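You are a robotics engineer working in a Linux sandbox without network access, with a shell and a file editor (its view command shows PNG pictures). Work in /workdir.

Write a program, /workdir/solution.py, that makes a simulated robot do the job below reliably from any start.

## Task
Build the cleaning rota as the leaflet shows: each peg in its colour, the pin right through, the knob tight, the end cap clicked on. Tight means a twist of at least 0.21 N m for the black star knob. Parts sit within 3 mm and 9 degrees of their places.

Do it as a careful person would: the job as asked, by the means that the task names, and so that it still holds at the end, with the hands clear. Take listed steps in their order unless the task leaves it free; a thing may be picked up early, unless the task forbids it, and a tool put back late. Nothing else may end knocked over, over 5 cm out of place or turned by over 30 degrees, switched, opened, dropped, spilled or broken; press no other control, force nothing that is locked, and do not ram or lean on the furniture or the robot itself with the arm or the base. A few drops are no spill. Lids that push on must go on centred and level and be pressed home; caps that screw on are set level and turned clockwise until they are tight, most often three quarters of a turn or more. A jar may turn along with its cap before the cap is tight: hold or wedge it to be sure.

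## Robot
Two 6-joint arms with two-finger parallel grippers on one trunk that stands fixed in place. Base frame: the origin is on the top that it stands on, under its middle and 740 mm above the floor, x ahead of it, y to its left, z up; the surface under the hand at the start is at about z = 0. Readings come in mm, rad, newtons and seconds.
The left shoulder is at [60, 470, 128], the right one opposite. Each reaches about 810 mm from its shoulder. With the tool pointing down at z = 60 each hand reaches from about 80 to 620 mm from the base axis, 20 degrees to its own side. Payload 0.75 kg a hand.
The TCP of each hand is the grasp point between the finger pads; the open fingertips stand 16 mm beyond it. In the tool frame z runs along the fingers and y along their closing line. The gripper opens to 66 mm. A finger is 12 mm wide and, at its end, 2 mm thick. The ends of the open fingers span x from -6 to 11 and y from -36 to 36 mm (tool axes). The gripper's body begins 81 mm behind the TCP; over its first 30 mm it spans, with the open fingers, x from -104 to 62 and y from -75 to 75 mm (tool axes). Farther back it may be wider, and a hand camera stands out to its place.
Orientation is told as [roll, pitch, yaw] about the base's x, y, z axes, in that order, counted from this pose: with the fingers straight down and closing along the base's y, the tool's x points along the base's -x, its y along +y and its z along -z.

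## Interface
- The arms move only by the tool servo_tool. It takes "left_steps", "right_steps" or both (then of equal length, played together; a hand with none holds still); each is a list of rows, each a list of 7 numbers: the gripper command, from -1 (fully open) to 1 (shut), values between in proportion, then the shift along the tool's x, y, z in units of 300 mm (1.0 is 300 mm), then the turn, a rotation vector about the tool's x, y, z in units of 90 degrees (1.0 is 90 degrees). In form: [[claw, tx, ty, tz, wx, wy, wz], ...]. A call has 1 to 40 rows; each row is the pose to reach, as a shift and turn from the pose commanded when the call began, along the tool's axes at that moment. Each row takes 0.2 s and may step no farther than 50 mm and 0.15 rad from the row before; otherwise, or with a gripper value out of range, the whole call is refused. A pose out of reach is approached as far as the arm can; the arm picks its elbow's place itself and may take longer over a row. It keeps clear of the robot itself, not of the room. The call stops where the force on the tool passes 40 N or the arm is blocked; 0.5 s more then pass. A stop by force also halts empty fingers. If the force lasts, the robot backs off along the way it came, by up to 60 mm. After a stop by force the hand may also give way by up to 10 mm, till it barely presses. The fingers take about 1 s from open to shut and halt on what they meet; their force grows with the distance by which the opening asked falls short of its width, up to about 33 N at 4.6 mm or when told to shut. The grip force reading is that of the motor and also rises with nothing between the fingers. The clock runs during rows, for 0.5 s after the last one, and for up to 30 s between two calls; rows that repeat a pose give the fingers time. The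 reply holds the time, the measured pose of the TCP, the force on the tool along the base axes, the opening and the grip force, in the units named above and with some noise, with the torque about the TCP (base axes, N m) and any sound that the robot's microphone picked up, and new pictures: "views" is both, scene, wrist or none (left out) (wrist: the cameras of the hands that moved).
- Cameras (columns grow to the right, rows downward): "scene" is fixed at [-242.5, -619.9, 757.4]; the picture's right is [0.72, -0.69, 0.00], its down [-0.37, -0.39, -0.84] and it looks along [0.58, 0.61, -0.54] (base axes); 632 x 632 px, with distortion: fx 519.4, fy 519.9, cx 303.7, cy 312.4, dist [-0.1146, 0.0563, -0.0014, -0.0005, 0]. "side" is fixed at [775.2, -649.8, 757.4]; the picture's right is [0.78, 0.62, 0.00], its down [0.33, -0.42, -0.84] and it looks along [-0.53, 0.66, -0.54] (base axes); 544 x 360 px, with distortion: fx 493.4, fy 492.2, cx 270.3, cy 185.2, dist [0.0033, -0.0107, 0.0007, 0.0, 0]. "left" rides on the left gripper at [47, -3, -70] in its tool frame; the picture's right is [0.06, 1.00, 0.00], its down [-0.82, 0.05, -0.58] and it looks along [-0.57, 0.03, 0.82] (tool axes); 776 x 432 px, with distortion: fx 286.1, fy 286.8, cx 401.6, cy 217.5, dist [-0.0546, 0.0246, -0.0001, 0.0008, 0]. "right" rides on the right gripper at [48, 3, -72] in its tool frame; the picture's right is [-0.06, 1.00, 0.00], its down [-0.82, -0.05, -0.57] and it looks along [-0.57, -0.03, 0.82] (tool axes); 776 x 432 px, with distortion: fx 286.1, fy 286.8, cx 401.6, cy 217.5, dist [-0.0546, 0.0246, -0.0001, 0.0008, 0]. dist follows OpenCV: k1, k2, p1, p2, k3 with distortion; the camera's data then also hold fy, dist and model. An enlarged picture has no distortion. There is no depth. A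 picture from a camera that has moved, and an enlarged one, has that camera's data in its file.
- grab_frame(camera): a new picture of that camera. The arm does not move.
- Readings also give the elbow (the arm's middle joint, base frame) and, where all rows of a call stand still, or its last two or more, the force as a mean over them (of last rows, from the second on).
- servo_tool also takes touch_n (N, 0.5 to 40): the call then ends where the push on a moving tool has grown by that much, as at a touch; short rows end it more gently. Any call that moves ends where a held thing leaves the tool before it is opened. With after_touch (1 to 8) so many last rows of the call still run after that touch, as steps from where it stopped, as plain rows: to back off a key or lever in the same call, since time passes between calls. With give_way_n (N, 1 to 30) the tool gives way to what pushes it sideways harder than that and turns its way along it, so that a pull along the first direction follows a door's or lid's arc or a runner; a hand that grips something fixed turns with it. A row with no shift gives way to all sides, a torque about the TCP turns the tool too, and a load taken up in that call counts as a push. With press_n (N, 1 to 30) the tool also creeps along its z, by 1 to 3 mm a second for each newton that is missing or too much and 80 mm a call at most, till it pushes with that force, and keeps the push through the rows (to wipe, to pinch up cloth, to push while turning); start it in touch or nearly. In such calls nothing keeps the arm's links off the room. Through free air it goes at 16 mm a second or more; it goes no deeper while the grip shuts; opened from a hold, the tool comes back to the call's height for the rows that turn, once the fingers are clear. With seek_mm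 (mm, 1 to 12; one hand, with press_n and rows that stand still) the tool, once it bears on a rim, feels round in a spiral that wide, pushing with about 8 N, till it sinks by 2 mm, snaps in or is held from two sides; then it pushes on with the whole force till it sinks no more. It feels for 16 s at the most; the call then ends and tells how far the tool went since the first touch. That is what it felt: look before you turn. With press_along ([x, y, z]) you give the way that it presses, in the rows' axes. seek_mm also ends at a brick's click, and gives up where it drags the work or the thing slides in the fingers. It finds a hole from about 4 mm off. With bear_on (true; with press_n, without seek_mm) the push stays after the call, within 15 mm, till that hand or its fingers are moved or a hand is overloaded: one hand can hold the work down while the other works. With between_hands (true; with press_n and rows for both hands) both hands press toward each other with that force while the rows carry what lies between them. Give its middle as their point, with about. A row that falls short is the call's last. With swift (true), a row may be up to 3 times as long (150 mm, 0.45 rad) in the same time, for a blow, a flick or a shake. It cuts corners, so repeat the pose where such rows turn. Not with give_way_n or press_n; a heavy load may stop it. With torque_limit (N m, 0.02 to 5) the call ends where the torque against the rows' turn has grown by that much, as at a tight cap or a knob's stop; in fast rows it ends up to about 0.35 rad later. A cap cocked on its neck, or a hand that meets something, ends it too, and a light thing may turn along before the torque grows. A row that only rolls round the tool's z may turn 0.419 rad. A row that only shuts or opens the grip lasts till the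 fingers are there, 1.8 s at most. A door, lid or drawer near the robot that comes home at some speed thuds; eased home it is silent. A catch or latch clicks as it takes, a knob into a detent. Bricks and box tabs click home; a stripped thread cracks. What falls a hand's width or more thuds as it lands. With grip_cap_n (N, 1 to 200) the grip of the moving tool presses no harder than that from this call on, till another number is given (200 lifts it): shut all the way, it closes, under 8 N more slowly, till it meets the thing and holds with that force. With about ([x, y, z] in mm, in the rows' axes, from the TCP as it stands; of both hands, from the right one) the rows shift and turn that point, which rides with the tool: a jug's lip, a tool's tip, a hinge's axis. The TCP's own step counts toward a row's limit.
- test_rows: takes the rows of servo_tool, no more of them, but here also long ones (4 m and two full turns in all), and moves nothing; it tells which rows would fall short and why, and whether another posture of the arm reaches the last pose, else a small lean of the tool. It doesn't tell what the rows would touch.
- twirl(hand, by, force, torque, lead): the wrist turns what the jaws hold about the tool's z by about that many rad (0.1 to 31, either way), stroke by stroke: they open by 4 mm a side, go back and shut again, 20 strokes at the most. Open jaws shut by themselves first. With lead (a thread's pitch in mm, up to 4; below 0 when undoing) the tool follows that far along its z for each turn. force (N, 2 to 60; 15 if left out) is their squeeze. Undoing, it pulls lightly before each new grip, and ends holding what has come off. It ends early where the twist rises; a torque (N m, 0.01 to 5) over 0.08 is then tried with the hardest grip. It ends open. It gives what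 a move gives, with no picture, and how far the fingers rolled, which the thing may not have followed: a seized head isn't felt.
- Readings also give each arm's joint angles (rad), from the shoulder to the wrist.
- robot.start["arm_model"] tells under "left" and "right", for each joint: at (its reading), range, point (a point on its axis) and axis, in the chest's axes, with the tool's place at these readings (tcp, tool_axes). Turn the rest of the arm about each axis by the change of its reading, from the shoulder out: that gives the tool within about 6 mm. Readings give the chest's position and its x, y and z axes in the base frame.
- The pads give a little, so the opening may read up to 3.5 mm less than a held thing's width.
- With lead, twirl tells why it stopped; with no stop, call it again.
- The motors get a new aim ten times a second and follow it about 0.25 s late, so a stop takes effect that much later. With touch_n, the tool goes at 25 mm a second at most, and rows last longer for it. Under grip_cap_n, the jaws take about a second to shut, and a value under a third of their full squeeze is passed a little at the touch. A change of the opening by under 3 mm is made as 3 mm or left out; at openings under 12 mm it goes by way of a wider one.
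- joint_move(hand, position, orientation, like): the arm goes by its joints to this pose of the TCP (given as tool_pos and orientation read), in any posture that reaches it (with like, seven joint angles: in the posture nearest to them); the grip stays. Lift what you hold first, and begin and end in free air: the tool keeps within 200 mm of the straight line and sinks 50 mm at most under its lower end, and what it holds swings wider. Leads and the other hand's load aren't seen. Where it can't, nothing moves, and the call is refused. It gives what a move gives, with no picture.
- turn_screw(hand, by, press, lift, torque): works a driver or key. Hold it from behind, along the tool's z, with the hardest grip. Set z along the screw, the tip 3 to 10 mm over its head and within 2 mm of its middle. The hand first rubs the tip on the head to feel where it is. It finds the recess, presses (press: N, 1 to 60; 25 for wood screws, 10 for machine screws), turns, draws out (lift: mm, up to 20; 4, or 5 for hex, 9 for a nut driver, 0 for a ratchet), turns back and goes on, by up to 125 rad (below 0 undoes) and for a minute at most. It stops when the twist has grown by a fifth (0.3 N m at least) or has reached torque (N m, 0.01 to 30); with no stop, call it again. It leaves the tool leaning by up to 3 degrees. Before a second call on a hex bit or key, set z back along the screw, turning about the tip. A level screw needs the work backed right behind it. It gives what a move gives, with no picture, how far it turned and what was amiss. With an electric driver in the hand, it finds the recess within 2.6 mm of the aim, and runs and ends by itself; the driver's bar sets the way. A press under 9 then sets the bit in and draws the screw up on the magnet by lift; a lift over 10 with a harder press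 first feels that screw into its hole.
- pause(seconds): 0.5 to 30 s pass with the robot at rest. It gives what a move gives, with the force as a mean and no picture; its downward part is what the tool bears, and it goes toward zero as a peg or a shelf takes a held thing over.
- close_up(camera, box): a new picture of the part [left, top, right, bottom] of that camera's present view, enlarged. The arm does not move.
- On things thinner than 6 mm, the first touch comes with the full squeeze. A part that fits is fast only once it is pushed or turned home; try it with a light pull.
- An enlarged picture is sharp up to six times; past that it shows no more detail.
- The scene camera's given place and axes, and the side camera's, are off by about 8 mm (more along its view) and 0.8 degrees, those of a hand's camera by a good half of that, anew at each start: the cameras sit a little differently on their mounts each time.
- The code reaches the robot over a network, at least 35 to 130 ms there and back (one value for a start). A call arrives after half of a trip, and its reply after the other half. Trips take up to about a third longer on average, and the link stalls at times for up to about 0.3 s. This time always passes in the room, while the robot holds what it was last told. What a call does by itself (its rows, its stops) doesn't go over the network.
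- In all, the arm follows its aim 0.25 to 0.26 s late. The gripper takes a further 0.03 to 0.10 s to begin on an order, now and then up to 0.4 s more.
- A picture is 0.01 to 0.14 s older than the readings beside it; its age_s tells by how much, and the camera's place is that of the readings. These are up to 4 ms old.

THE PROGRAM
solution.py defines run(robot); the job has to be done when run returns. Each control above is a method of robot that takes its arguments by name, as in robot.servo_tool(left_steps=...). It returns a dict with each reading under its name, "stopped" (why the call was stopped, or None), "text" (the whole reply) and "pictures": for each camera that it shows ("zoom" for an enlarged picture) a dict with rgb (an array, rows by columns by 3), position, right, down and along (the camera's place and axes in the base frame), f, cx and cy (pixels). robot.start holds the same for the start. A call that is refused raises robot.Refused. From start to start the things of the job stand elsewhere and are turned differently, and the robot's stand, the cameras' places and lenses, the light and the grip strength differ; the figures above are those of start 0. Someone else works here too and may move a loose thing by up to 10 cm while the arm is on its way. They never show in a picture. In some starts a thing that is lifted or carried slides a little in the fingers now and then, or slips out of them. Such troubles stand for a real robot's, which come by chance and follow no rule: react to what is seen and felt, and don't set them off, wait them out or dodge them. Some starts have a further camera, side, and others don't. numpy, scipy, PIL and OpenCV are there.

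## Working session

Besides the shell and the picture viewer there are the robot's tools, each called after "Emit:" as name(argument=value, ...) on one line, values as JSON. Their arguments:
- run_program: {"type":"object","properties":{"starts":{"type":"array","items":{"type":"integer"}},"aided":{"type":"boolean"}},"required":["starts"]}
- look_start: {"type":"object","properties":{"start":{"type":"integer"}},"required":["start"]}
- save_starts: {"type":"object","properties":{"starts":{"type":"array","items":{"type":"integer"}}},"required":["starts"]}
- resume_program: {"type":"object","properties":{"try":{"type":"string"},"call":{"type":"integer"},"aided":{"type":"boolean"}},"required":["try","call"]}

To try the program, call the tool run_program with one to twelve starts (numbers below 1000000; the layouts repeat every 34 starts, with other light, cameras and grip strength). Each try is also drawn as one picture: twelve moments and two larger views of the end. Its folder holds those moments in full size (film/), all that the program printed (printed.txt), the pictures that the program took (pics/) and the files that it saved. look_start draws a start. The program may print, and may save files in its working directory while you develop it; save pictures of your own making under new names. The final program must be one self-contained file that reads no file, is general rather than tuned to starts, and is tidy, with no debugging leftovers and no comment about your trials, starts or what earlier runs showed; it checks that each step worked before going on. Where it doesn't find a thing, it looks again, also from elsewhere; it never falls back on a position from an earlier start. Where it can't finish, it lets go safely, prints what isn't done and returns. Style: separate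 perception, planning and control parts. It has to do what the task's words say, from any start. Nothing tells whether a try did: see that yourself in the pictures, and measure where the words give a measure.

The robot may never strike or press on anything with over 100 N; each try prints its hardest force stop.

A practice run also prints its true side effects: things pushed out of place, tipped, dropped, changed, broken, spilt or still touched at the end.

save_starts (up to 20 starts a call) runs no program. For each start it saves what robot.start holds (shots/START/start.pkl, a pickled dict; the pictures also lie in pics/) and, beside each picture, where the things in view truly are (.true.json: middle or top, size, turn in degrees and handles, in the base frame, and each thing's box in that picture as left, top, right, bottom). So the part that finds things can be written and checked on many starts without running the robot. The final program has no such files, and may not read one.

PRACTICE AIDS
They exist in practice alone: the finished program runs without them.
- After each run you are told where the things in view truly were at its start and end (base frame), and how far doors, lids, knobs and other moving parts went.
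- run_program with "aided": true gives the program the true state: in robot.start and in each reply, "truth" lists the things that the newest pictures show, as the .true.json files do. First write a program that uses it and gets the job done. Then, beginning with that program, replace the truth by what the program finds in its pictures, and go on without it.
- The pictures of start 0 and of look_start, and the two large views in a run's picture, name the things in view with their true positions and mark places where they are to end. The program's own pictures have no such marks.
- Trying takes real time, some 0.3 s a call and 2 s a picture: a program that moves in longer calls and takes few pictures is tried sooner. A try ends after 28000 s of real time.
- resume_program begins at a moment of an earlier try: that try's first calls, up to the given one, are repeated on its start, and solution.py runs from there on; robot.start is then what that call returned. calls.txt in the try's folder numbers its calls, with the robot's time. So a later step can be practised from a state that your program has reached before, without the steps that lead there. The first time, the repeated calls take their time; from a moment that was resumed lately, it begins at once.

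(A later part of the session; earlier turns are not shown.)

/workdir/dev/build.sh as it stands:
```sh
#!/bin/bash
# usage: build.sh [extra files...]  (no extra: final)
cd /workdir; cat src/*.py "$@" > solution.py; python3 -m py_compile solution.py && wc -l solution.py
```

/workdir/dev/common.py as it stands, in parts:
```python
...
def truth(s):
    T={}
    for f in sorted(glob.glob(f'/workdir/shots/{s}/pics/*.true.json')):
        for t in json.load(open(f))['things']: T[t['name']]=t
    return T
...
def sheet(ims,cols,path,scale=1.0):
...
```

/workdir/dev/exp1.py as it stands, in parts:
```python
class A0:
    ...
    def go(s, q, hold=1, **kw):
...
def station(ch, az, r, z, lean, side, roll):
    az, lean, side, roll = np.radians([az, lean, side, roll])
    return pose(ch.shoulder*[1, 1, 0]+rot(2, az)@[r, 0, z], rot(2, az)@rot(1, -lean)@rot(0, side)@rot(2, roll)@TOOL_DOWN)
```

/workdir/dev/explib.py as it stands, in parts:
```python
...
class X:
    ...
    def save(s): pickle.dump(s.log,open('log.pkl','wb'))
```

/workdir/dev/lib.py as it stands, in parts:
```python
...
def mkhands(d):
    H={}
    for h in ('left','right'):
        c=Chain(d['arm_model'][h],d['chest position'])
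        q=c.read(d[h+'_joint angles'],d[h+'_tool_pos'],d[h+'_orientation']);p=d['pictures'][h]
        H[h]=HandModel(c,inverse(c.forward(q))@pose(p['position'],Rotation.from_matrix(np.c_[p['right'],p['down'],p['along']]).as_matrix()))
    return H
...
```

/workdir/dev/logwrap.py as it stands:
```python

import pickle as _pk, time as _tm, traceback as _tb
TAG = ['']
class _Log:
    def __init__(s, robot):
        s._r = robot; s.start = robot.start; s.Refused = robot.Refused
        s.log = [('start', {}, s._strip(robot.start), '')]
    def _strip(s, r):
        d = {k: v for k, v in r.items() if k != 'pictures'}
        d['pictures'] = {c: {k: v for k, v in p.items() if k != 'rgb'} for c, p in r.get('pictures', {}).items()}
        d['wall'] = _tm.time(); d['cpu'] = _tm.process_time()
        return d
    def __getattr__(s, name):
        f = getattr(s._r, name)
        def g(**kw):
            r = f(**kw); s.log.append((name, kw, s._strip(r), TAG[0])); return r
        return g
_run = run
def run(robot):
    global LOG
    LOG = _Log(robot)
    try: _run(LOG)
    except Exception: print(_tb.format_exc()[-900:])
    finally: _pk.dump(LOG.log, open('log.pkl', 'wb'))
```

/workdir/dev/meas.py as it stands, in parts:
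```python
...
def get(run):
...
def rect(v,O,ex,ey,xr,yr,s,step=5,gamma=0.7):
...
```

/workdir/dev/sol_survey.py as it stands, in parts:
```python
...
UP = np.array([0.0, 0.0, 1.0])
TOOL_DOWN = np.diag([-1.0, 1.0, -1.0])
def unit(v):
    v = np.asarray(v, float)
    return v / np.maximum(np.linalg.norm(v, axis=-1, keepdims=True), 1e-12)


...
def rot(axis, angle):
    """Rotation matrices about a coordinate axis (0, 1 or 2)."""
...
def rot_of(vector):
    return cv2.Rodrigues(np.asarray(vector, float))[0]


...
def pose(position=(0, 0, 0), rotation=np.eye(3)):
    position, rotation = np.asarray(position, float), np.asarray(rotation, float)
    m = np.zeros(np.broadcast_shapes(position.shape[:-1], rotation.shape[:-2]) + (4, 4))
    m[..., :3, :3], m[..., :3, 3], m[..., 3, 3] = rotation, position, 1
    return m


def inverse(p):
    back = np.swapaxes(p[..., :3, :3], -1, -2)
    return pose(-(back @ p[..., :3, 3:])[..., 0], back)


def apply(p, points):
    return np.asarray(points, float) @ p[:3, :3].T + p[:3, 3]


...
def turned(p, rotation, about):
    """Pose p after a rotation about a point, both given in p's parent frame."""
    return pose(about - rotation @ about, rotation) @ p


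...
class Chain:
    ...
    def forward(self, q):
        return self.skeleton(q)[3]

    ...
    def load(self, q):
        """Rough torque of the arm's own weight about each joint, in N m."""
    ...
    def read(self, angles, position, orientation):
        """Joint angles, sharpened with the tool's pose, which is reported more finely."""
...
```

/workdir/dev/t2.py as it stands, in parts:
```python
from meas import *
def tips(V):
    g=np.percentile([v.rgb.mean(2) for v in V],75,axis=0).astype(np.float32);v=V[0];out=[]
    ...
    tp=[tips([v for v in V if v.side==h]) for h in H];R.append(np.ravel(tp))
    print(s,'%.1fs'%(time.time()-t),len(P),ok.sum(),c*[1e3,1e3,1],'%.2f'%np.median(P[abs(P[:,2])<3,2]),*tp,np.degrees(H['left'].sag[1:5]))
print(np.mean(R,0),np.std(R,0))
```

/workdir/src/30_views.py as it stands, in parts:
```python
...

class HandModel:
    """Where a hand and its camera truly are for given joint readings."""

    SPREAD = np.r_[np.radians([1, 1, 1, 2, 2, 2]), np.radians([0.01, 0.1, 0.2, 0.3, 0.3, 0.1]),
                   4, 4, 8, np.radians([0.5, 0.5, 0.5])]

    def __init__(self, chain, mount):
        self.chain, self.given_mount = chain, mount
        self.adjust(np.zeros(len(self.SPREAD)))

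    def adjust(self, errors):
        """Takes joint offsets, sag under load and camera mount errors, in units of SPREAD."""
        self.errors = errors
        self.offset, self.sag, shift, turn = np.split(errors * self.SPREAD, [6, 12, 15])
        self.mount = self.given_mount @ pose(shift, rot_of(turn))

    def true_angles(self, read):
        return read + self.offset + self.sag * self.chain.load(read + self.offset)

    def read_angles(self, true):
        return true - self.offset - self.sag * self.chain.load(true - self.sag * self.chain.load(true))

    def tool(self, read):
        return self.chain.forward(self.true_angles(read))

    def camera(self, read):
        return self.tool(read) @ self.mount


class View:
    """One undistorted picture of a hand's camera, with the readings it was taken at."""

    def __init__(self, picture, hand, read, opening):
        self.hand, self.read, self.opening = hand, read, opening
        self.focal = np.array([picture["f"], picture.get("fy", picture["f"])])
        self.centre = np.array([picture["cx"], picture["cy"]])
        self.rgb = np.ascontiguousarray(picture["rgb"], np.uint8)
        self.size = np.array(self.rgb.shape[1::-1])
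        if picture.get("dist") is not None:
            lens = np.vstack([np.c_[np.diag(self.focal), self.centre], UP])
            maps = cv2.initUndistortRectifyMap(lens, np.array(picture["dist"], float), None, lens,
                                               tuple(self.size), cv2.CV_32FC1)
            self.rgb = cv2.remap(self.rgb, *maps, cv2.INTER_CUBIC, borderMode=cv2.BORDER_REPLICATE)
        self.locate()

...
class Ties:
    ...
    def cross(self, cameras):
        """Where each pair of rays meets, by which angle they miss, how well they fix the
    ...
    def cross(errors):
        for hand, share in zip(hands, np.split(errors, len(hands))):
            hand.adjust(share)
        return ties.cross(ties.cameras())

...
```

```bash
cd /workdir && python3 - <<'EOF'
s=open('src/30_views.py').read()
a=s.index('class HandModel');b=s.index('class View')
s=s[:a]+'''class HandModel:
    """Where a hand and its camera truly are for given joint readings."""

    SPREAD = np.r_[np.radians([1, 0.5, 0.5, 2.5, 1.5, 2.5]), np.radians([0, 0.02, 0.05, 0.1, 0.1, 0]),
                   3, 3, 6, np.radians([0.35, 0.35, 0.35]), 2, 2, 1, np.radians([0.4, 0.4, 0])]

    def __init__(self, chain, mount):
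        self.chain, self.given_mount = chain, mount
        self.adjust(np.zeros(len(self.SPREAD)))

    def adjust(self, errors):
        """Takes the errors of joints, sag, camera mount and arm base, in units of SPREAD."""
        self.errors = errors
        self.offset, self.sag, shift, turn, slide, lean = np.split(errors * self.SPREAD, [6, 12, 15, 18, 21])
        self.mount = self.given_mount @ pose(shift, rot_of(turn))
        self.base = turned(pose(slide), rot_of(lean), self.chain.shoulder)

    def tool(self, angles):
        return self.base @ self.chain.forward(angles + self.offset + self.sag * self.chain.load(angles))

    def camera(self, angles):
        return self.tool(angles) @ self.mount

    def solve(self, tool):
        angles = self.chain.solve(inverse(self.base) @ tool) - self.offset
        return angles - self.sag * self.chain.load(angles)


'''+s[b:]
s=s.replace('self.centre = np.array([picture["cx"], picture["cy"]])','self.centre = np.array([picture["cx"], picture["cy"]]) - 0.5')
open('src/30_views.py','w').write(s)
s=open('dev/t2.py').read()
s=s.replace("np.degrees(H['left'].sag[1:5]))","*[(h.errors*h.SPREAD)[18:23]*[1,1,1,1e3,1e3] for h in H.values()])").replace("from meas import *","from meas import *\nnp.set_printoptions(precision=1)")
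open('dev/t2.py','w').write(s)
EOF
cd dev; python3 t2.py
```

```text
0 5.3s 1221 173 [-0.3 -2.2 18.2] 1.47 [18.7 12.3 19.  12.2] [17.7 11.6 18.1 11.9] [-0.  -0.2  0.1 -0.7 -2.3] [ 0.1  0.2 -0.2 -0.3  0.9]
1 4.6s 1362 122 [-0.5 -0.7 18.4] 1.69 [17.7 12.6 18.9 12.2] [18.6 11.7 19.  11.8] [-0.3 -1.2 -0.6  3.3  4.1] [ 0.3  1.2 -0.  -1.8  0.6]
2 4.3s 1300 163 [-4.7 -0.5 18.5] 1.58 [18.3 12.4 17.9 11.9] [17.3 12.  19.  12.3] [ 0.1 -0.6 -0.1  0.1  2.3] [-0.1  0.6  0.  -1.3 -6.7]
3 4.3s 967 105 [-1.5  1.9 18.3] 0.50 [17.8 12.3 18.6 11.3] [19.1 12.7 18.1 12.7] [-0.1 -0.6  0.   4.   0.4] [ 0.1  0.6  0.1 -2.1 -3.9]
4 4.6s 1710 216 [ 2.7  1.6 18.2] 1.47 [18.6 12.4 21.1 12.4] [18.6 11.3 18.1 12.2] [ 0.2 -1.2  0.1  1.6  4.3] [-0.2  1.2  0.  -4.6 -3.4]
5 4.3s 1305 182 [-1.7  2.8 18.3] 1.87 [17.4 11.8 19.  11.7] [17.6 12.1 21.1 11.9] [-0.3  1.9 -0.1 -0.2 -2.5] [ 0.3 -1.9  0.2  2.8 -2.5]
8 4.3s 971 113 [ 0.8 -0.6 18.4] 0.59 [17.8 12.4 19.7 11.8] [19.7 12.  17.3 12.4] [-0.5 -0.4 -0.2  3.1  0.9] [ 0.5  0.4  0.  -0.5  3.1]
16 4.7s 1395 254 [-0.5  0.9 18.3] 0.79 [17.4 11.9 18.5 11.3] [19.6 12.2 19.2 12.2] [ 0.3 -1.  -0.2  2.6 -1.6] [-0.3  1.   0.2  0.5  0.8]
17 4.6s 1116 94 [ 0.9  1.3 18.4] -0.67 [18.5 12.3 19.1 11.8] [19.7 12.6 18.7 13. ] [-0.3 -0.9 -0.3  4.7  6.2] [ 0.3  0.8  0.  -2.6 -1.3]
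19 4.8s 1409 217 [-0.8 -0.3 18.3] 1.31 [18.  12.6 18.4 11.8] [18.6 11.2 18.2 11.4] [ 0.2 -0.7 -0.1 -3.2  1.3] [-0.2  0.7 -0.2 -4.8  1.4]
26 5.1s 1624 261 [-0.7 -1.6 18.4] 1.42 [18.5 11.9 19.  11.6] [17.3 12.3 20.3 11.7] [-0.1  0.4 -0.3  1.3  1.7] [ 0.1 -0.4 -0.1  3.8 -0.8]
27 4.8s 1360 106 [-1.1  1.1 18.3] 1.92 [17.7 12.2 19.7 12. ] [17.7 12.2 21.  12.3] [-0.3 -0.2 -0.2  2.1  1.3] [ 0.3  0.2  0.1 -0.  -0.6]
0 19.2s 6717 2246 [-0.2 -0.  18.3] 0.95 [18.6 12.4 18.8 12.3] [17.9 11.7 18.4 12. ] [-0.   0.3  0.1  0.1 -1.1] [ 0.  -0.3 -0.2  1.   0.1]
4 15.8s 6890 2273 [ 0.3  0.4 18.3] 0.79 [18.5 11.8 18.7 11.8] [18.  11.6 19.3 12.2] [ 0.2 -2.6 -0.5  3.9  7.8] [-0.2  2.6 -0.1 -4.9 -1.3]
[18.1 12.2 19.  11.9 18.4 11.9 19.  12.1] [0.5 0.3 0.7 0.3 0.8 0.4 1.1 0.4]
```

```bash
cd /workdir/dev && cat > t7.py <<'EOF'
from meas import *
L,H,V=get('006_start0');Z=[v for v in V if v.zoom];tr=truth(0)
X,Y=np.eye(3)[:2]
def top(i,n,z,r,s,yaw=0,step=5): R=rot(2,np.radians(yaw));return rect(Z[i],[*(tr[n]['centre'][:2] if isinstance(n,str) else n[:2]),z],R[:,0],R[:,1],(-r,r),(-r,r),s,step)
def side(i,n,r,z,s):
    c=np.array([*(tr[n]['centre'][:2] if isinstance(n,str) else n[:2]),0]);d=unit((c-Z[i].eye)*[1,1,0]);return rect(Z[i],c,np.cross(d,UP),UP,(-r,r),z,s)
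B=pose([328,367,0],rot(2,np.radians(-89)))
ims=[top(0,'rota board',110,10,20),side(1,'rota board',25,(70,120),8),top(4,apply(B,[0,-36,0]),26,12.5,16,-89),side(5,apply(B,[0,-36,0]),12.5,(10,35),16),
 top(14,'green room peg',39,12.5,16),side(15,'green room peg',27,(-6,48),7.4),top(18,'tall collar',20,12.5,16),top(20,'black star knob',15,20,10),
 top(22,'flat spacer',8,20,10),top(24,'lock pin',6,35,5.7,80),top(12,'red pointer',8,40,5,-118),top(10,'rota disc',28,20,10,-61)]
sheet(ims,4,'/tmp/a.png')
EOF
python3 t7.py
```

```text
(no output)
```

View /tmp/a.png

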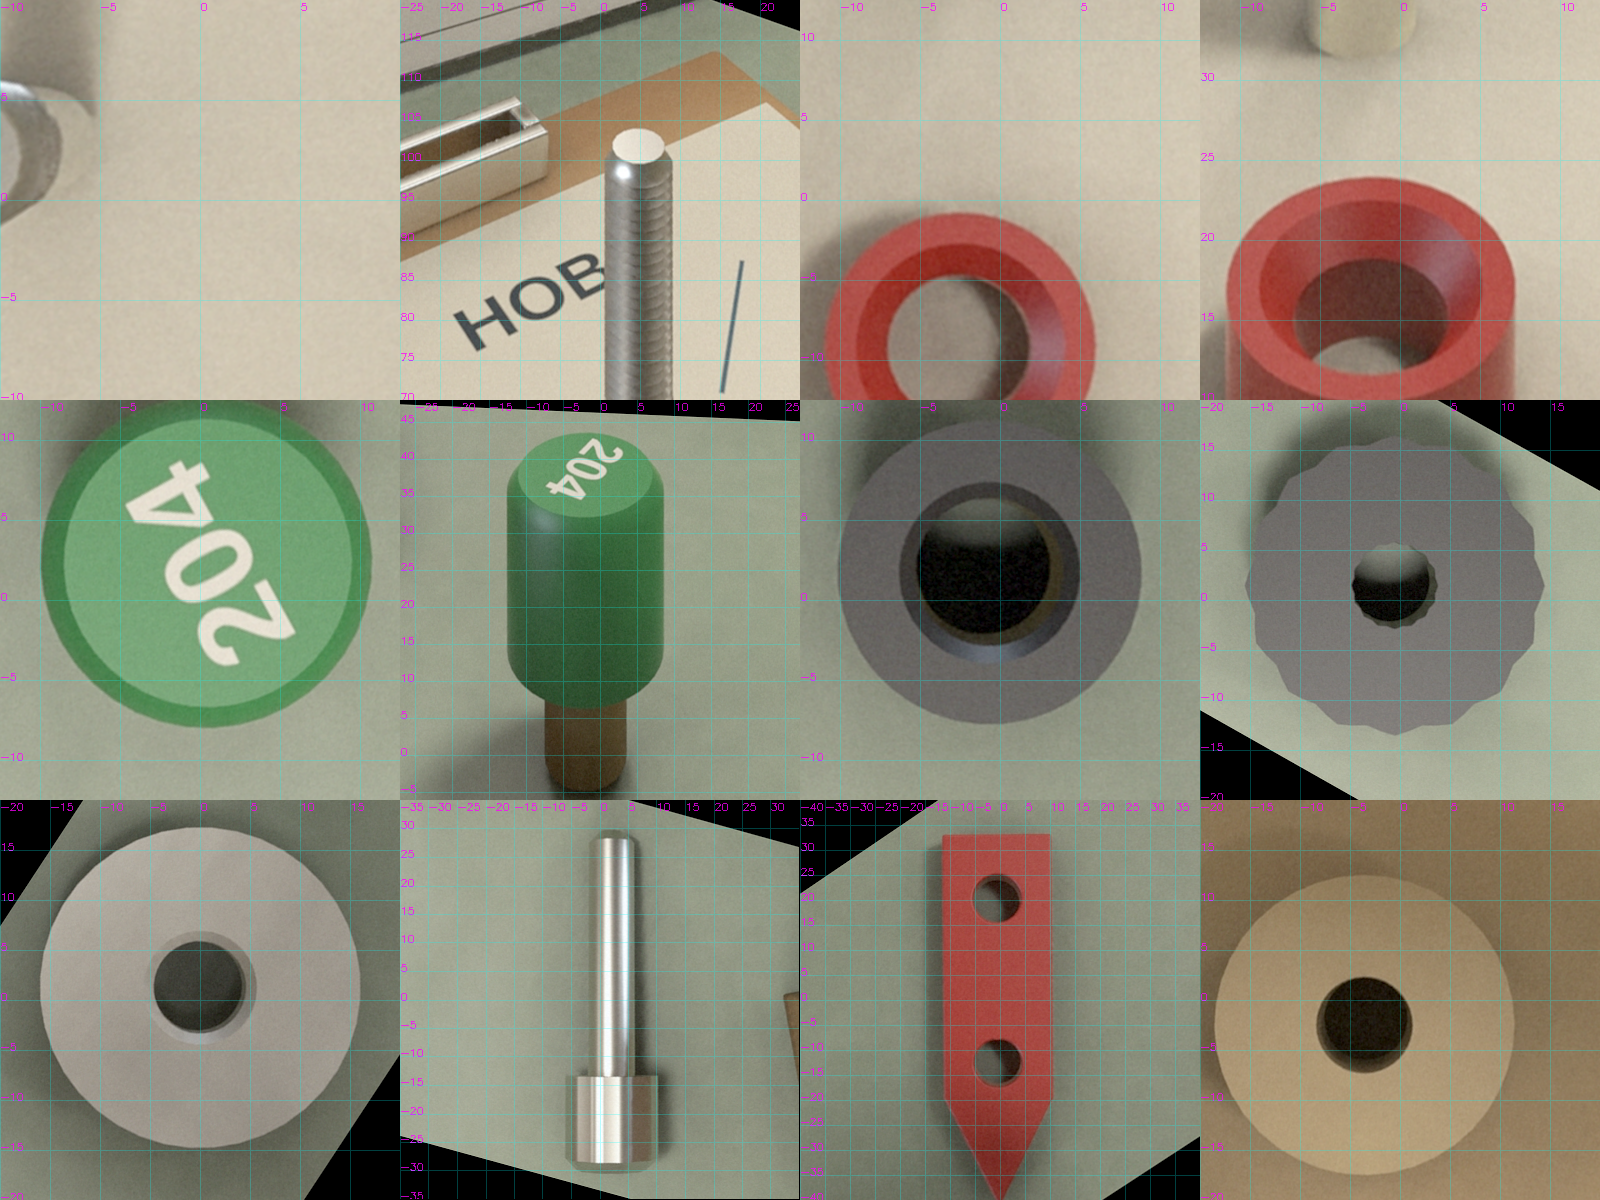

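```bash
cd /workdir/dev && cat > t8.py <<'EOF'
exec(open('t7.py').read().split('ims=')[0])
S={}
for s in range(34):
    for n,t in truth(s).items(): S.setdefault(n.split()[-1],set()).add(tuple(t['size']))
print(S)
W=[v for v in V if not v.zoom]
def full(i): return V[V.index(Z[i])-1]
Z+=[full(2),full(26),W[6],W[11]];n=len(Z)-4
ims=[top(8,'rota disc',12,80,3.3,-61,10),top(n,'rota board',18,132,2,-89,10),top(6,apply(B,[0,110,0]),32,66,4,-89),
 side(7,apply(B,[0,110,0]),66,(-30,102),4),top(n+2,[370,80],20,132,2,-90,10),rect(Z[27],[427,100,0],[0,-1,0],UP,(-90,110),(-60,100),2.64,10)]
sheet(ims,3,'/tmp/a.png')
EOF
python3 t8.py
```

```text
{'board': {(230.0, 250.0, 110.0)}, 'spacer': {(32.0, 32.0, 8.0)}, 'disc': {(153.0, 153.0, 28.0)}, 'peg': {(21.0, 21.0, 39.0)}, 'pointer': {(22.0, 75.0, 8.0)}, 'pin': {(16.0, 16.0, 59.0)}, 'collar': {(19.0, 19.0, 20.0)}, 'plate': {(100.0, 6.0, 45.0)}, 'knob': {(30.0, 30.0, 15.0)}}
```

View /tmp/a.png

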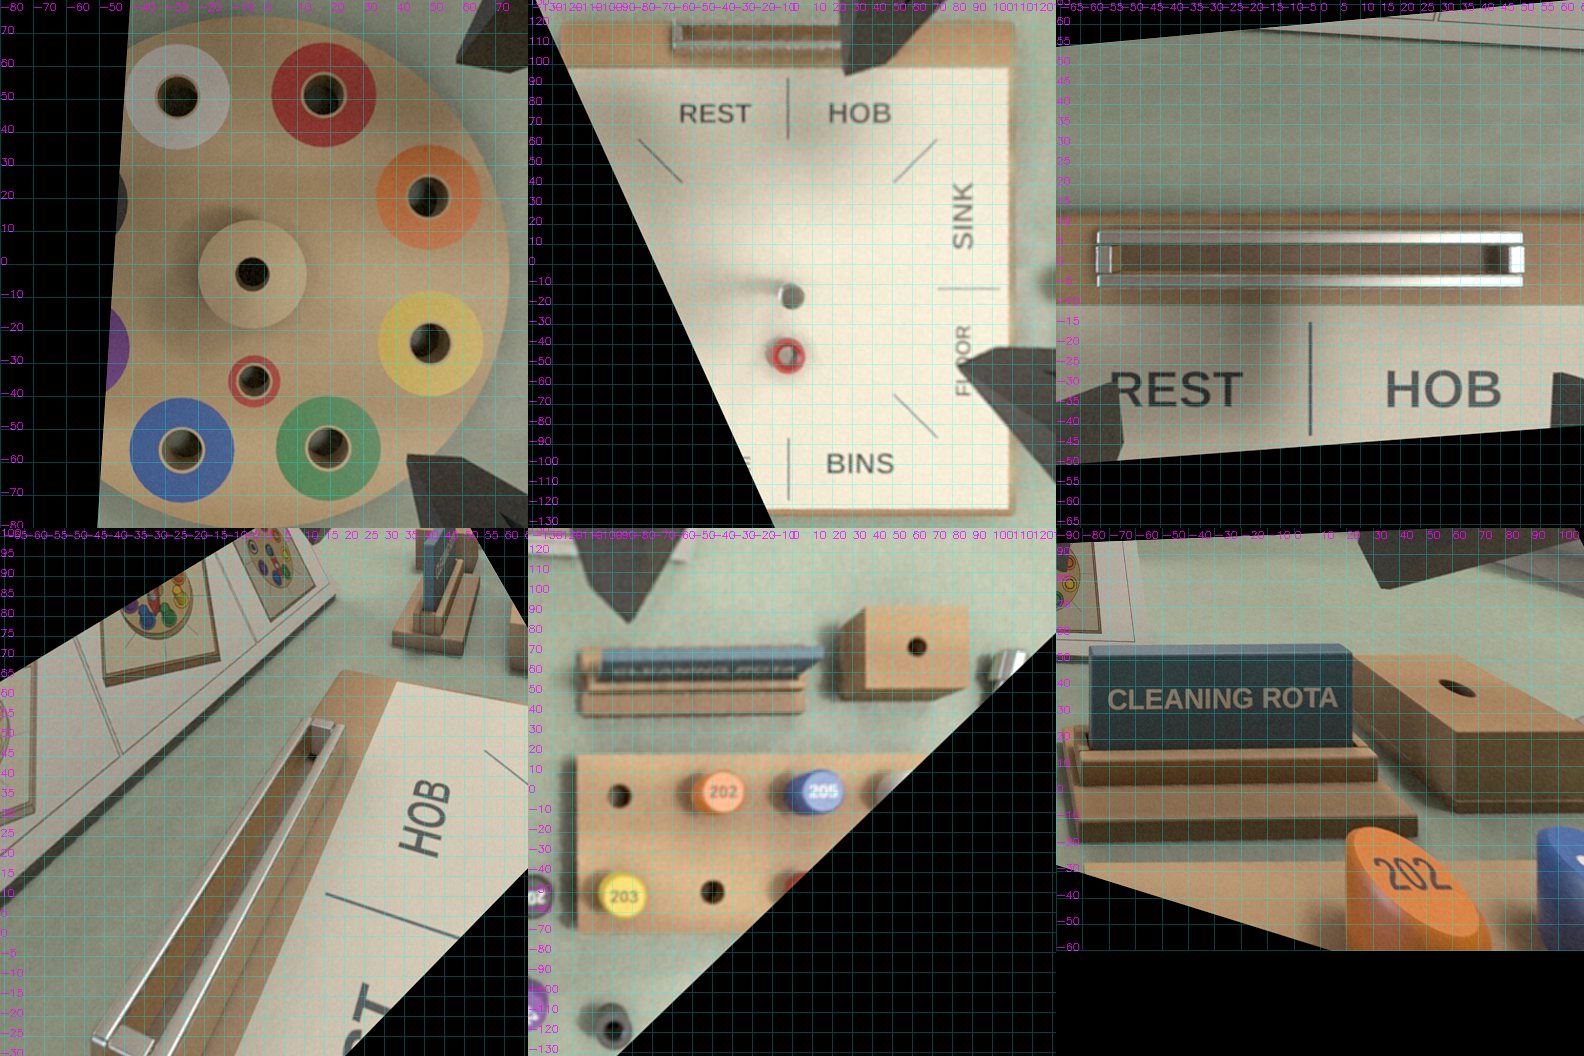

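```bash
cd /workdir
cd dev && cat > t9.py <<'EOF'
from meas import *
np.set_printoptions(precision=1)
for run in ['006_start0','006_start4']:
    L,H,V=get(run);out=[]
    for a,z in zip(V,V[1:]):
        if z.zoom and not a.zoom and a.tag not in('fingers',):
            u,w=np.meshgrid(np.arange(776.),np.arange(436.));uv=((np.dstack([u,w])-z.centre)/z.focal*a.focal+a.centre).astype(np.float32)
            out.append(100*z.rgb.mean((0,1))/cv2.remap(a.rgb,uv[...,0],uv[...,1],1,borderMode=1).mean((0,1)))
    print(np.mean(out,0),np.std(out,0))
L=pickle.load(open('../runs/005_start3/log.pkl','rb'));ch=mkhands(L[0][2])['left'].chain
rd=lambda r:ch.read(*[r['left_'+k] for k in('joint angles','tool_pos','orientation')])
cmd=ch.forward(rd(L[0][2]));c=q=rd(L[0][2])
for name,kw,r,tag in L[1:]:
    if 'left_steps' in kw:
        a=np.array(kw['left_steps'][-1]);cmd=cmd@pose(a[1:4]*300,rot_of(a[4:]*np.pi/2));c1=ch.solve(cmd);q1=rd(r)
        if tag in('survey','go','still') or (tag=='fric' and r['t']<L[-33][2]['t']): print(tag[:2],len(kw['left_steps']),*[' '.join('%5.1f'%x for x in np.clip(v*1e3,-99,99))+' |' for v in (c1-c,q1-q,c1-q1)])
        c,q=c1,q1
EOF
python3 t9.py
```

```text
[80.4 79.8 79. ] [4.  3.9 4. ]
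[74.9 74.5 74.1] [7.7 7.6 7.7]
su 12 -99.0  99.0 -99.0  -0.1 -90.6 -99.0 | -99.0  99.0 -99.0  12.0 -90.2 -99.0 |   6.8   1.5 -13.4 -12.2  -0.4   3.6 |
su 11   0.0 -99.0  99.0  -0.0  99.0  99.0 |  -1.3 -99.0  99.0  -2.0  99.0  99.0 |   8.1 -21.3   5.4 -10.1   3.3  12.3 |
su 9  99.0  99.0 -99.0   0.0 -99.0  99.0 |  99.0  99.0 -99.0   1.7 -99.0  99.0 |   4.8  -0.0  -8.1 -11.9  -1.9   9.4 |
su 12  87.3 -48.4  92.0   0.0 -99.0 -99.0 |  88.7 -25.8  77.2  -4.9 -99.0 -99.0 |   3.4 -22.6   6.6  -7.0  -4.0  -5.5 |
su 6 -50.3 -99.0  99.0  99.0  99.0 -68.1 | -49.5 -99.0  99.0  99.0  99.0 -75.6 |   2.6 -18.9   6.3  -4.7   2.7   2.0 |
su 8  99.0  99.0 -99.0 -99.0 -99.0  68.1 |  99.0  99.0 -99.0 -99.0 -99.0  67.9 |   2.2   0.2  -0.9  -5.0  -8.9   2.1 |
su 14  99.0 -40.8  16.0 -99.0  99.0 -99.0 |  99.0 -21.6   8.8 -99.0  99.0 -99.0 |   1.1 -18.9   6.3  -4.7  -0.1  -2.4 |
su 14 -99.0 -99.0  99.0  99.0  99.0  99.0 | -99.0 -99.0  99.0  99.0  99.0  99.0 |   3.7  -4.5  -1.7  -1.6   7.9   9.1 |
su 10  99.0 -89.5  35.8  -0.0 -99.0  99.0 |  99.0 -87.0  31.9  -3.7 -99.0  99.0 |   3.1  -6.3   1.7  -0.1   2.6   0.7 |
su 13  87.3  99.0 -99.0  -0.0 -99.0 -99.0 |  95.2  99.0 -99.0  -8.4 -99.0 -99.0 |  -4.8   5.4  -8.8   8.4  -2.8  -9.8 |
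su 7  99.0  -1.4 -22.0 -99.0  99.0  91.0 |  99.0   5.0 -24.8 -99.0  99.0  88.9 |  -6.7  -1.0  -6.1   6.2   0.3  -7.7 |
su 12 -47.5 -13.1  60.2  99.0 -99.0  99.0 | -48.8  -1.2  50.5  99.0 -99.0  99.0 |  -5.4 -12.9   3.6  11.9  -1.9  -0.8 |
su 13  99.0  29.8 -75.7 -99.0  99.0 -99.0 |  99.0  14.6 -61.9 -99.0  99.0 -99.0 |  -6.0   2.3 -10.1  14.3  -1.6  -9.8 |
su 7  99.0 -99.0  99.0   0.0  99.0   0.0 |  99.0 -99.0  99.0   2.0  99.0  -4.7 |  -6.2 -12.6  -0.1  12.3   6.6  -5.1 |
su 10 -99.0  -3.6 -19.7  -0.0 -99.0 -99.0 | -99.0  -7.6 -10.3  -4.3 -99.0 -99.0 | -14.8  -8.6  -9.5  16.6  -6.9 -13.3 |
go 22 -99.0 -54.7  99.0   0.0 -99.0  99.0 | -99.0 -60.2  99.0  21.9 -99.0  99.0 |  -2.3  -3.1   0.1  -5.3  -0.4   4.7 |
fr 1  -9.7  29.2   5.9   4.0   1.8   4.6 | -14.1  17.5   5.8   5.1  -0.1   1.4 |   2.2   8.7   0.2  -6.3   1.5   7.9 |
fr 2  -4.0   7.9   6.8   3.3   0.7   9.2 |  -1.8   7.6   3.2   4.0   0.5  12.1 |   0.0   9.0   3.8  -7.0   1.7   5.0 |
fr 1   0.7   8.5   7.9  -2.2   7.7   4.8 |  -0.4   8.4  10.5   0.2   2.0   3.2 |   1.0   9.2   1.2  -9.3   7.4   6.5 |
fr 2   6.8   4.4   1.4   0.7  -1.0 -13.1 |   5.8   6.7   0.3  -2.6   2.3  -3.6 |   2.0   6.9   2.3  -6.0   4.1  -2.9 |
fr 1   1.9   1.8  14.1   1.5  11.9  -9.8 |  -0.5  -0.1  15.8   4.0   8.7 -15.7 |   4.4   8.7   0.6  -8.5   7.3   2.9 |
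fr 2   0.8  25.5  21.1   4.1  -1.2   8.5 |   7.1  24.5  18.3   2.4   5.1   6.8 |  -2.0   9.8   3.4  -6.8   1.0   4.6 |
fr 1   0.7  24.7  13.7  -6.1  -3.8   6.7 |  -0.3  25.6  11.2  -4.3  -0.2  10.7 |  -1.0   8.8   6.0  -8.5  -2.6   0.6 |
fr 2   3.8  11.0   1.1  -0.8  -3.9   9.4 |   3.9  12.8   1.7  -1.8  -1.5   5.7 |  -1.1   7.0   5.3  -7.5  -5.1   4.4 |
fr 1   3.5   2.5   3.7   5.2  -0.8   8.5 |   3.3   4.2   2.1   1.6  -2.7  10.3 |  -0.8   5.4   7.0  -3.9  -3.1   2.6 |
fr 2   1.4  39.4 -27.9  -6.4  -0.9   0.9 |   1.6  41.6 -12.8  -1.5  -2.5   3.9 |  -1.0   3.1  -8.0  -8.8  -1.6  -0.3 |
fr 1   0.8  13.1  -1.6  -4.1  -0.8   1.6 |  -0.0   7.8  -1.7  -1.9  -0.3   0.2 |  -0.2   8.4  -7.9 -11.0  -2.1   1.1 |
fr 2   0.9 -26.1  -2.1  -1.4   2.8   4.7 |  -1.5  -8.3  -3.0  -1.4  -1.2  -0.4 |   2.2  -9.4  -7.0 -11.0   1.9   6.3 |
fr 1   0.5  -4.8 -10.6   2.2  -3.0   9.4 |   3.5  -3.3  -8.5  -4.1  -0.2  14.1 |  -0.8 -10.9  -9.0  -4.8  -0.9   1.5 |
fr 2   1.3  -4.8 -26.1   0.8   3.6 -13.5 |  -0.6  -8.6 -23.1   4.7  -2.0 -13.7 |   1.2  -7.1 -12.0  -8.6   4.7   1.7 |
fr 1   1.3 -11.5  16.7   1.4  -0.9   2.5 |   0.8  -8.7   0.5   0.8   0.1   0.4 |   1.7  -9.8   4.2  -7.9   3.7   3.8 |
fr 2   5.2   2.8 -11.7   2.2  -4.0   1.3 |   3.4  -1.7   0.1   1.6  -0.3  -3.0 |   3.5  -5.3  -7.6  -7.3  -0.1   8.1 |
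fr 1  -9.3  39.2  -1.6   1.2 -10.4 -18.8 |  -3.4  26.3  -0.5   1.7  -8.2 -15.5 |  -2.4   7.6  -8.6  -7.8  -2.3   4.8 |
fr 2  -1.2   3.2 -10.8  -1.1  -7.2  -4.7 |  -0.2   3.4 -11.0  -0.2  -5.2  -0.1 |  -3.4   7.4  -8.4  -8.7  -4.2   0.2 |
fr 1  -9.5   7.3  -1.2  -3.3 -12.1 -16.7 | -11.1  12.3  -4.9  -1.8  -8.4 -19.2 |  -1.8   2.4  -4.7 -10.2  -7.9   2.6 |
fr 2  -7.9   5.9  -2.9  -5.8  -1.0  10.8 |  -9.5   0.1  -0.1  -6.8  -9.1   6.7 |  -0.2   8.3  -7.6  -9.3   0.2   6.8 |
fr 1  -5.3  -4.7 -14.2  -2.1   0.7  -7.6 |  -2.0  -0.3 -13.2  -1.9  -0.1   0.2 |  -3.5   3.9  -8.6  -9.5   1.0  -1.1 |
fr 2  -1.7 -11.4 -16.9 -12.7   3.1  -1.3 |  -3.7   0.2 -16.7 -13.3   3.0  -7.0 |  -1.4  -7.7  -8.8  -8.9   1.2   4.6 |
fr 1  -1.0  -5.7 -27.5   2.5  -0.8   8.0 |  -0.3  -2.1 -29.7   0.7   1.6   6.8 |  -2.1 -11.2  -6.7  -7.1  -1.2   5.9 |
fr 2  -8.2  -8.6  -6.4   2.8 -12.9   1.0 |  -7.0 -11.2  -4.4   2.6 -11.8   2.6 |  -3.3  -8.6  -8.7  -6.9  -2.3   4.3 |
fr 1   2.9  -1.8 -11.5  -7.8 -14.7   3.2 |   0.2  -2.2 -10.9  -2.9 -13.8   1.1 |  -0.6  -8.2  -9.3 -11.8  -3.1   6.4 |
fr 2   0.5  -8.5 -13.9  -4.8  -2.1   3.1 |   0.1  -3.5 -17.4  -7.8  -2.0  10.4 |  -0.2 -13.2  -5.7  -8.8  -3.2  -0.8 |
fr 1   3.9 -24.0  -1.1  -6.5  -2.5   1.2 |  -0.1 -26.5  -1.7  -3.5  -2.7  -6.6 |   3.8 -10.8  -5.1 -11.8  -3.0   7.0 |
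go 5  19.8  99.0 -99.0  34.3  62.2 -23.6 |  19.4  99.0 -99.0  31.8  51.4 -21.3 |   5.1   8.9 -16.1  -8.9   6.3   7.2 |
st 1   0.0   0.0   0.0   0.0   0.0   0.0 |  -0.0  -0.1   0.2  -0.0   0.1  -0.0 |  -2.6 -18.5   5.8  -3.9  -0.8   6.7 |
st 1   0.0   0.0   0.0   0.0   0.0   0.0 |   0.1  -0.4   0.3   0.0  -0.0   0.0 |  -2.7 -18.1   5.5  -3.9  -0.7   6.6 |
st 1   0.0   0.0   0.0   0.0   0.0   0.0 |  -0.0  -0.7   0.9  -0.0  -0.3  -0.0 |  -2.6 -17.4   4.6  -3.9  -0.5   6.7 |
```

```bash
cd /workdir && cat > dev/exp3.py <<'EOF'
def run(robot):
    L = A0(robot, 'left')
    L.go(station(L.chain, -50, 380, 200, 0, 0, 20),3)
    def step(v,n,tag,rows=1):
        TAG[0]=tag
        for k in range(n): robot.servo_tool(left_steps=[[-1,*(np.array(v[:3])/300),*(np.array(v[3:])/1570.8)]]*rows)
    step([0,0,0,0,0,20],1,'pre');step([0,0,0,0,0,1],30,'rz')
    step([0,0,0,0,60,0],1,'pre');step([0,0,0,0,1,0],30,'ry')
    step([0,5,0,0,0,0],1,'pre');step([0,.2,0,0,0,0],30,'y')
    step([0,0,15,0,0,0],1,'pre');step([0,0,.2,0,0,0],30,'z')
    step([15,0,0,0,0,0],1,'pre');step([.2,0,0,0,0,0],30,'x')
    step([0,0,0,40,0,0],1,'pre');step([0,0,0,3,0,0],30,'rx')
    TAG[0]='still'
    for k in range(6): robot.pause(seconds=3)
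    print(robot.pause(seconds=1)['text'])
EOF
dev/build.sh dev/exp1.py dev/exp3.py dev/logwrap.py
```

```text
377 solution.py
```

Emit:
run_program(starts=[3], aided=true)

```text
start 3: the program ran to its end; ended at 171 s after 194 calls; force stops 0; side effects: none; picture: runs/007_start3/film.png
truly, at the start (base frame, mm): rota board middle [372.0, 348.0, 55.0], turned -78.0 degrees; flat spacer middle [255.0, -9.0, 4.0], turned 168.0 degrees; rota disc middle [227.0, 599.0, 14.0], turned 78.0 degrees; red room peg middle [321.0, 72.0, 26.0], turned -90.0 degrees; orange room peg middle [369.0, 118.0, 26.0], turned -90.0 degrees; yellow room peg middle [321.0, 164.0, 26.0], turned -90.0 degrees; green room peg middle [325.0, -44.0, 20.0], turned -138.0 degrees; blue room peg middle [369.0, 72.0, 26.0], turned -90.0 degrees; purple room peg middle [321.0, 118.0, 26.0], turned -90.0 degrees; black room peg middle [369.0, 164.0, 26.0], turned -90.0 degrees; white room peg middle [474.0, -66.0, 20.0], turned 8.0 degrees; red pointer middle [370.0, 550.0, 4.0], turned 0.0 degrees; lock pin middle [607.0, 54.0, 7.0], turned -29.0 degrees; tall collar middle [222.0, 141.0, 10.0], turned 64.0 degrees; title plate middle [455.0, 132.0, 31.0], turned -94.0 degrees; black star knob middle [149.0, 54.0, 8.0], turned -165.0 degrees
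truly, at the end (base frame, mm): rota board middle [372.0, 348.0, 55.0], turned -78.0 degrees; flat spacer middle [255.0, -9.0, 4.0], turned 168.0 degrees; rota disc middle [227.0, 599.0, 14.0], turned 78.0 degrees; red room peg middle [321.0, 72.0, 26.0], turned -90.0 degrees; orange room peg middle [369.0, 118.0, 26.0], turned -90.0 degrees; yellow room peg middle [321.0, 164.0, 26.0], turned -90.0 degrees; green room peg middle [325.0, -44.0, 20.0], turned -138.0 degrees; blue room peg middle [369.0, 72.0, 26.0], turned -90.0 degrees; purple room peg middle [321.0, 118.0, 26.0], turned -90.0 degrees; black room peg middle [369.0, 164.0, 26.0], turned -90.0 degrees; white room peg middle [474.0, -66.0, 20.0], turned 8.0 degrees; red pointer middle [370.0, 550.0, 4.0], turned 0.0 degrees; lock pin middle [607.0, 54.0, 7.0], turned -29.0 degrees; tall collar middle [222.0, 141.0, 10.0], turned 64.0 degrees; title plate middle [455.0, 132.0, 31.0], turned -94.0 degrees; black star knob middle [149.0, 54.0, 8.0], turned -165.0 degrees
t: 170.9
left_tool_pos: [291.7, 200.7, 178.6]
left_orientation: [-0.119, 0.099, -0.574]
left_ft_force: [3.2, -2.8, -0.1]
left_mean force: [3.07, -3.06, 0.61]
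left_ft_torque: [0.12, 0.05, -0.02]
left_width: 66.0
left_finger_force: 0.0
left_joint angles: [0.784, 0.045, 0.0, 1.691, 0.138, 1.48, 0.197]
left_elbow: [112.1, 419.0, 425.0]
right_tool_pos: [300.5, -469.7, 324.5]
right_orientation: [0.004, 0.014, 0.003]
right_ft_force: [0.2, -0.4, 0.0]
right_mean force: [-0.11, 0.13, -0.12]
right_ft_torque: [0.02, 0.0, 0.0]
right_width: 66.0
right_finger_force: 0.1
right_joint angles: [-0.002, -0.333, 0.0, 1.588, 0.003, 1.902, -0.005]
right_elbow: [18.0, -470.1, 431.1]
chest position: [0.1, -0.0, 128.0]
chest axes: [[1.0, 0.0, 0.0], [0.0, 1.0, 0.0], [0.0, 0.0, 1.0]]
```

```bash
cd /workdir/dev && cat > t10.py <<'EOF'
from meas import *
L=pickle.load(open(sorted(glob.glob('../runs/*_start3'))[-1]+'/log.pkl','rb'));ch=mkhands(L[0][2])['left'].chain
rd=lambda r:ch.read(*[r['left_'+k] for k in('joint angles','tool_pos','orientation')])
cmd=pose(L[0][2]['left_tool_pos'],TOOL_DOWN);D={}
for name,kw,r,tag in L[1:]:
    if 'left_steps' in kw: a=np.array(kw['left_steps'][-1]);cmd=cmd@pose(a[1:4]*300,rot_of(a[4:]*np.pi/2))
    D.setdefault(tag,[]).append([ch.solve(cmd),rd(r)])
W=np.full((900,1400,3),255,np.uint8)
for k,t in enumerate(['rz','ry','y','z','x','rx','still']):
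    A=np.array(D[t])*1e3
    for j in range(6):
        m=A[:,:,j].mean();sc=min(5,130/np.ptp(A[:,:,j]))
        for i,col in enumerate([(255,0,0),(0,0,255)]): cv2.polylines(W,[np.c_[k*200+np.arange(len(A))*6,75+j*150-(A[:,i,j]-m)*sc].astype(np.int32)],False,col,1,cv2.LINE_AA)
        cv2.putText(W,f'{t} j{j} {sc:.1f}',(k*200,j*150+12),0,.4,(0,0,0))
Image.fromarray(W).save('/tmp/a.png')
EOF
python3 t10.py
```

```text
(no output)
```

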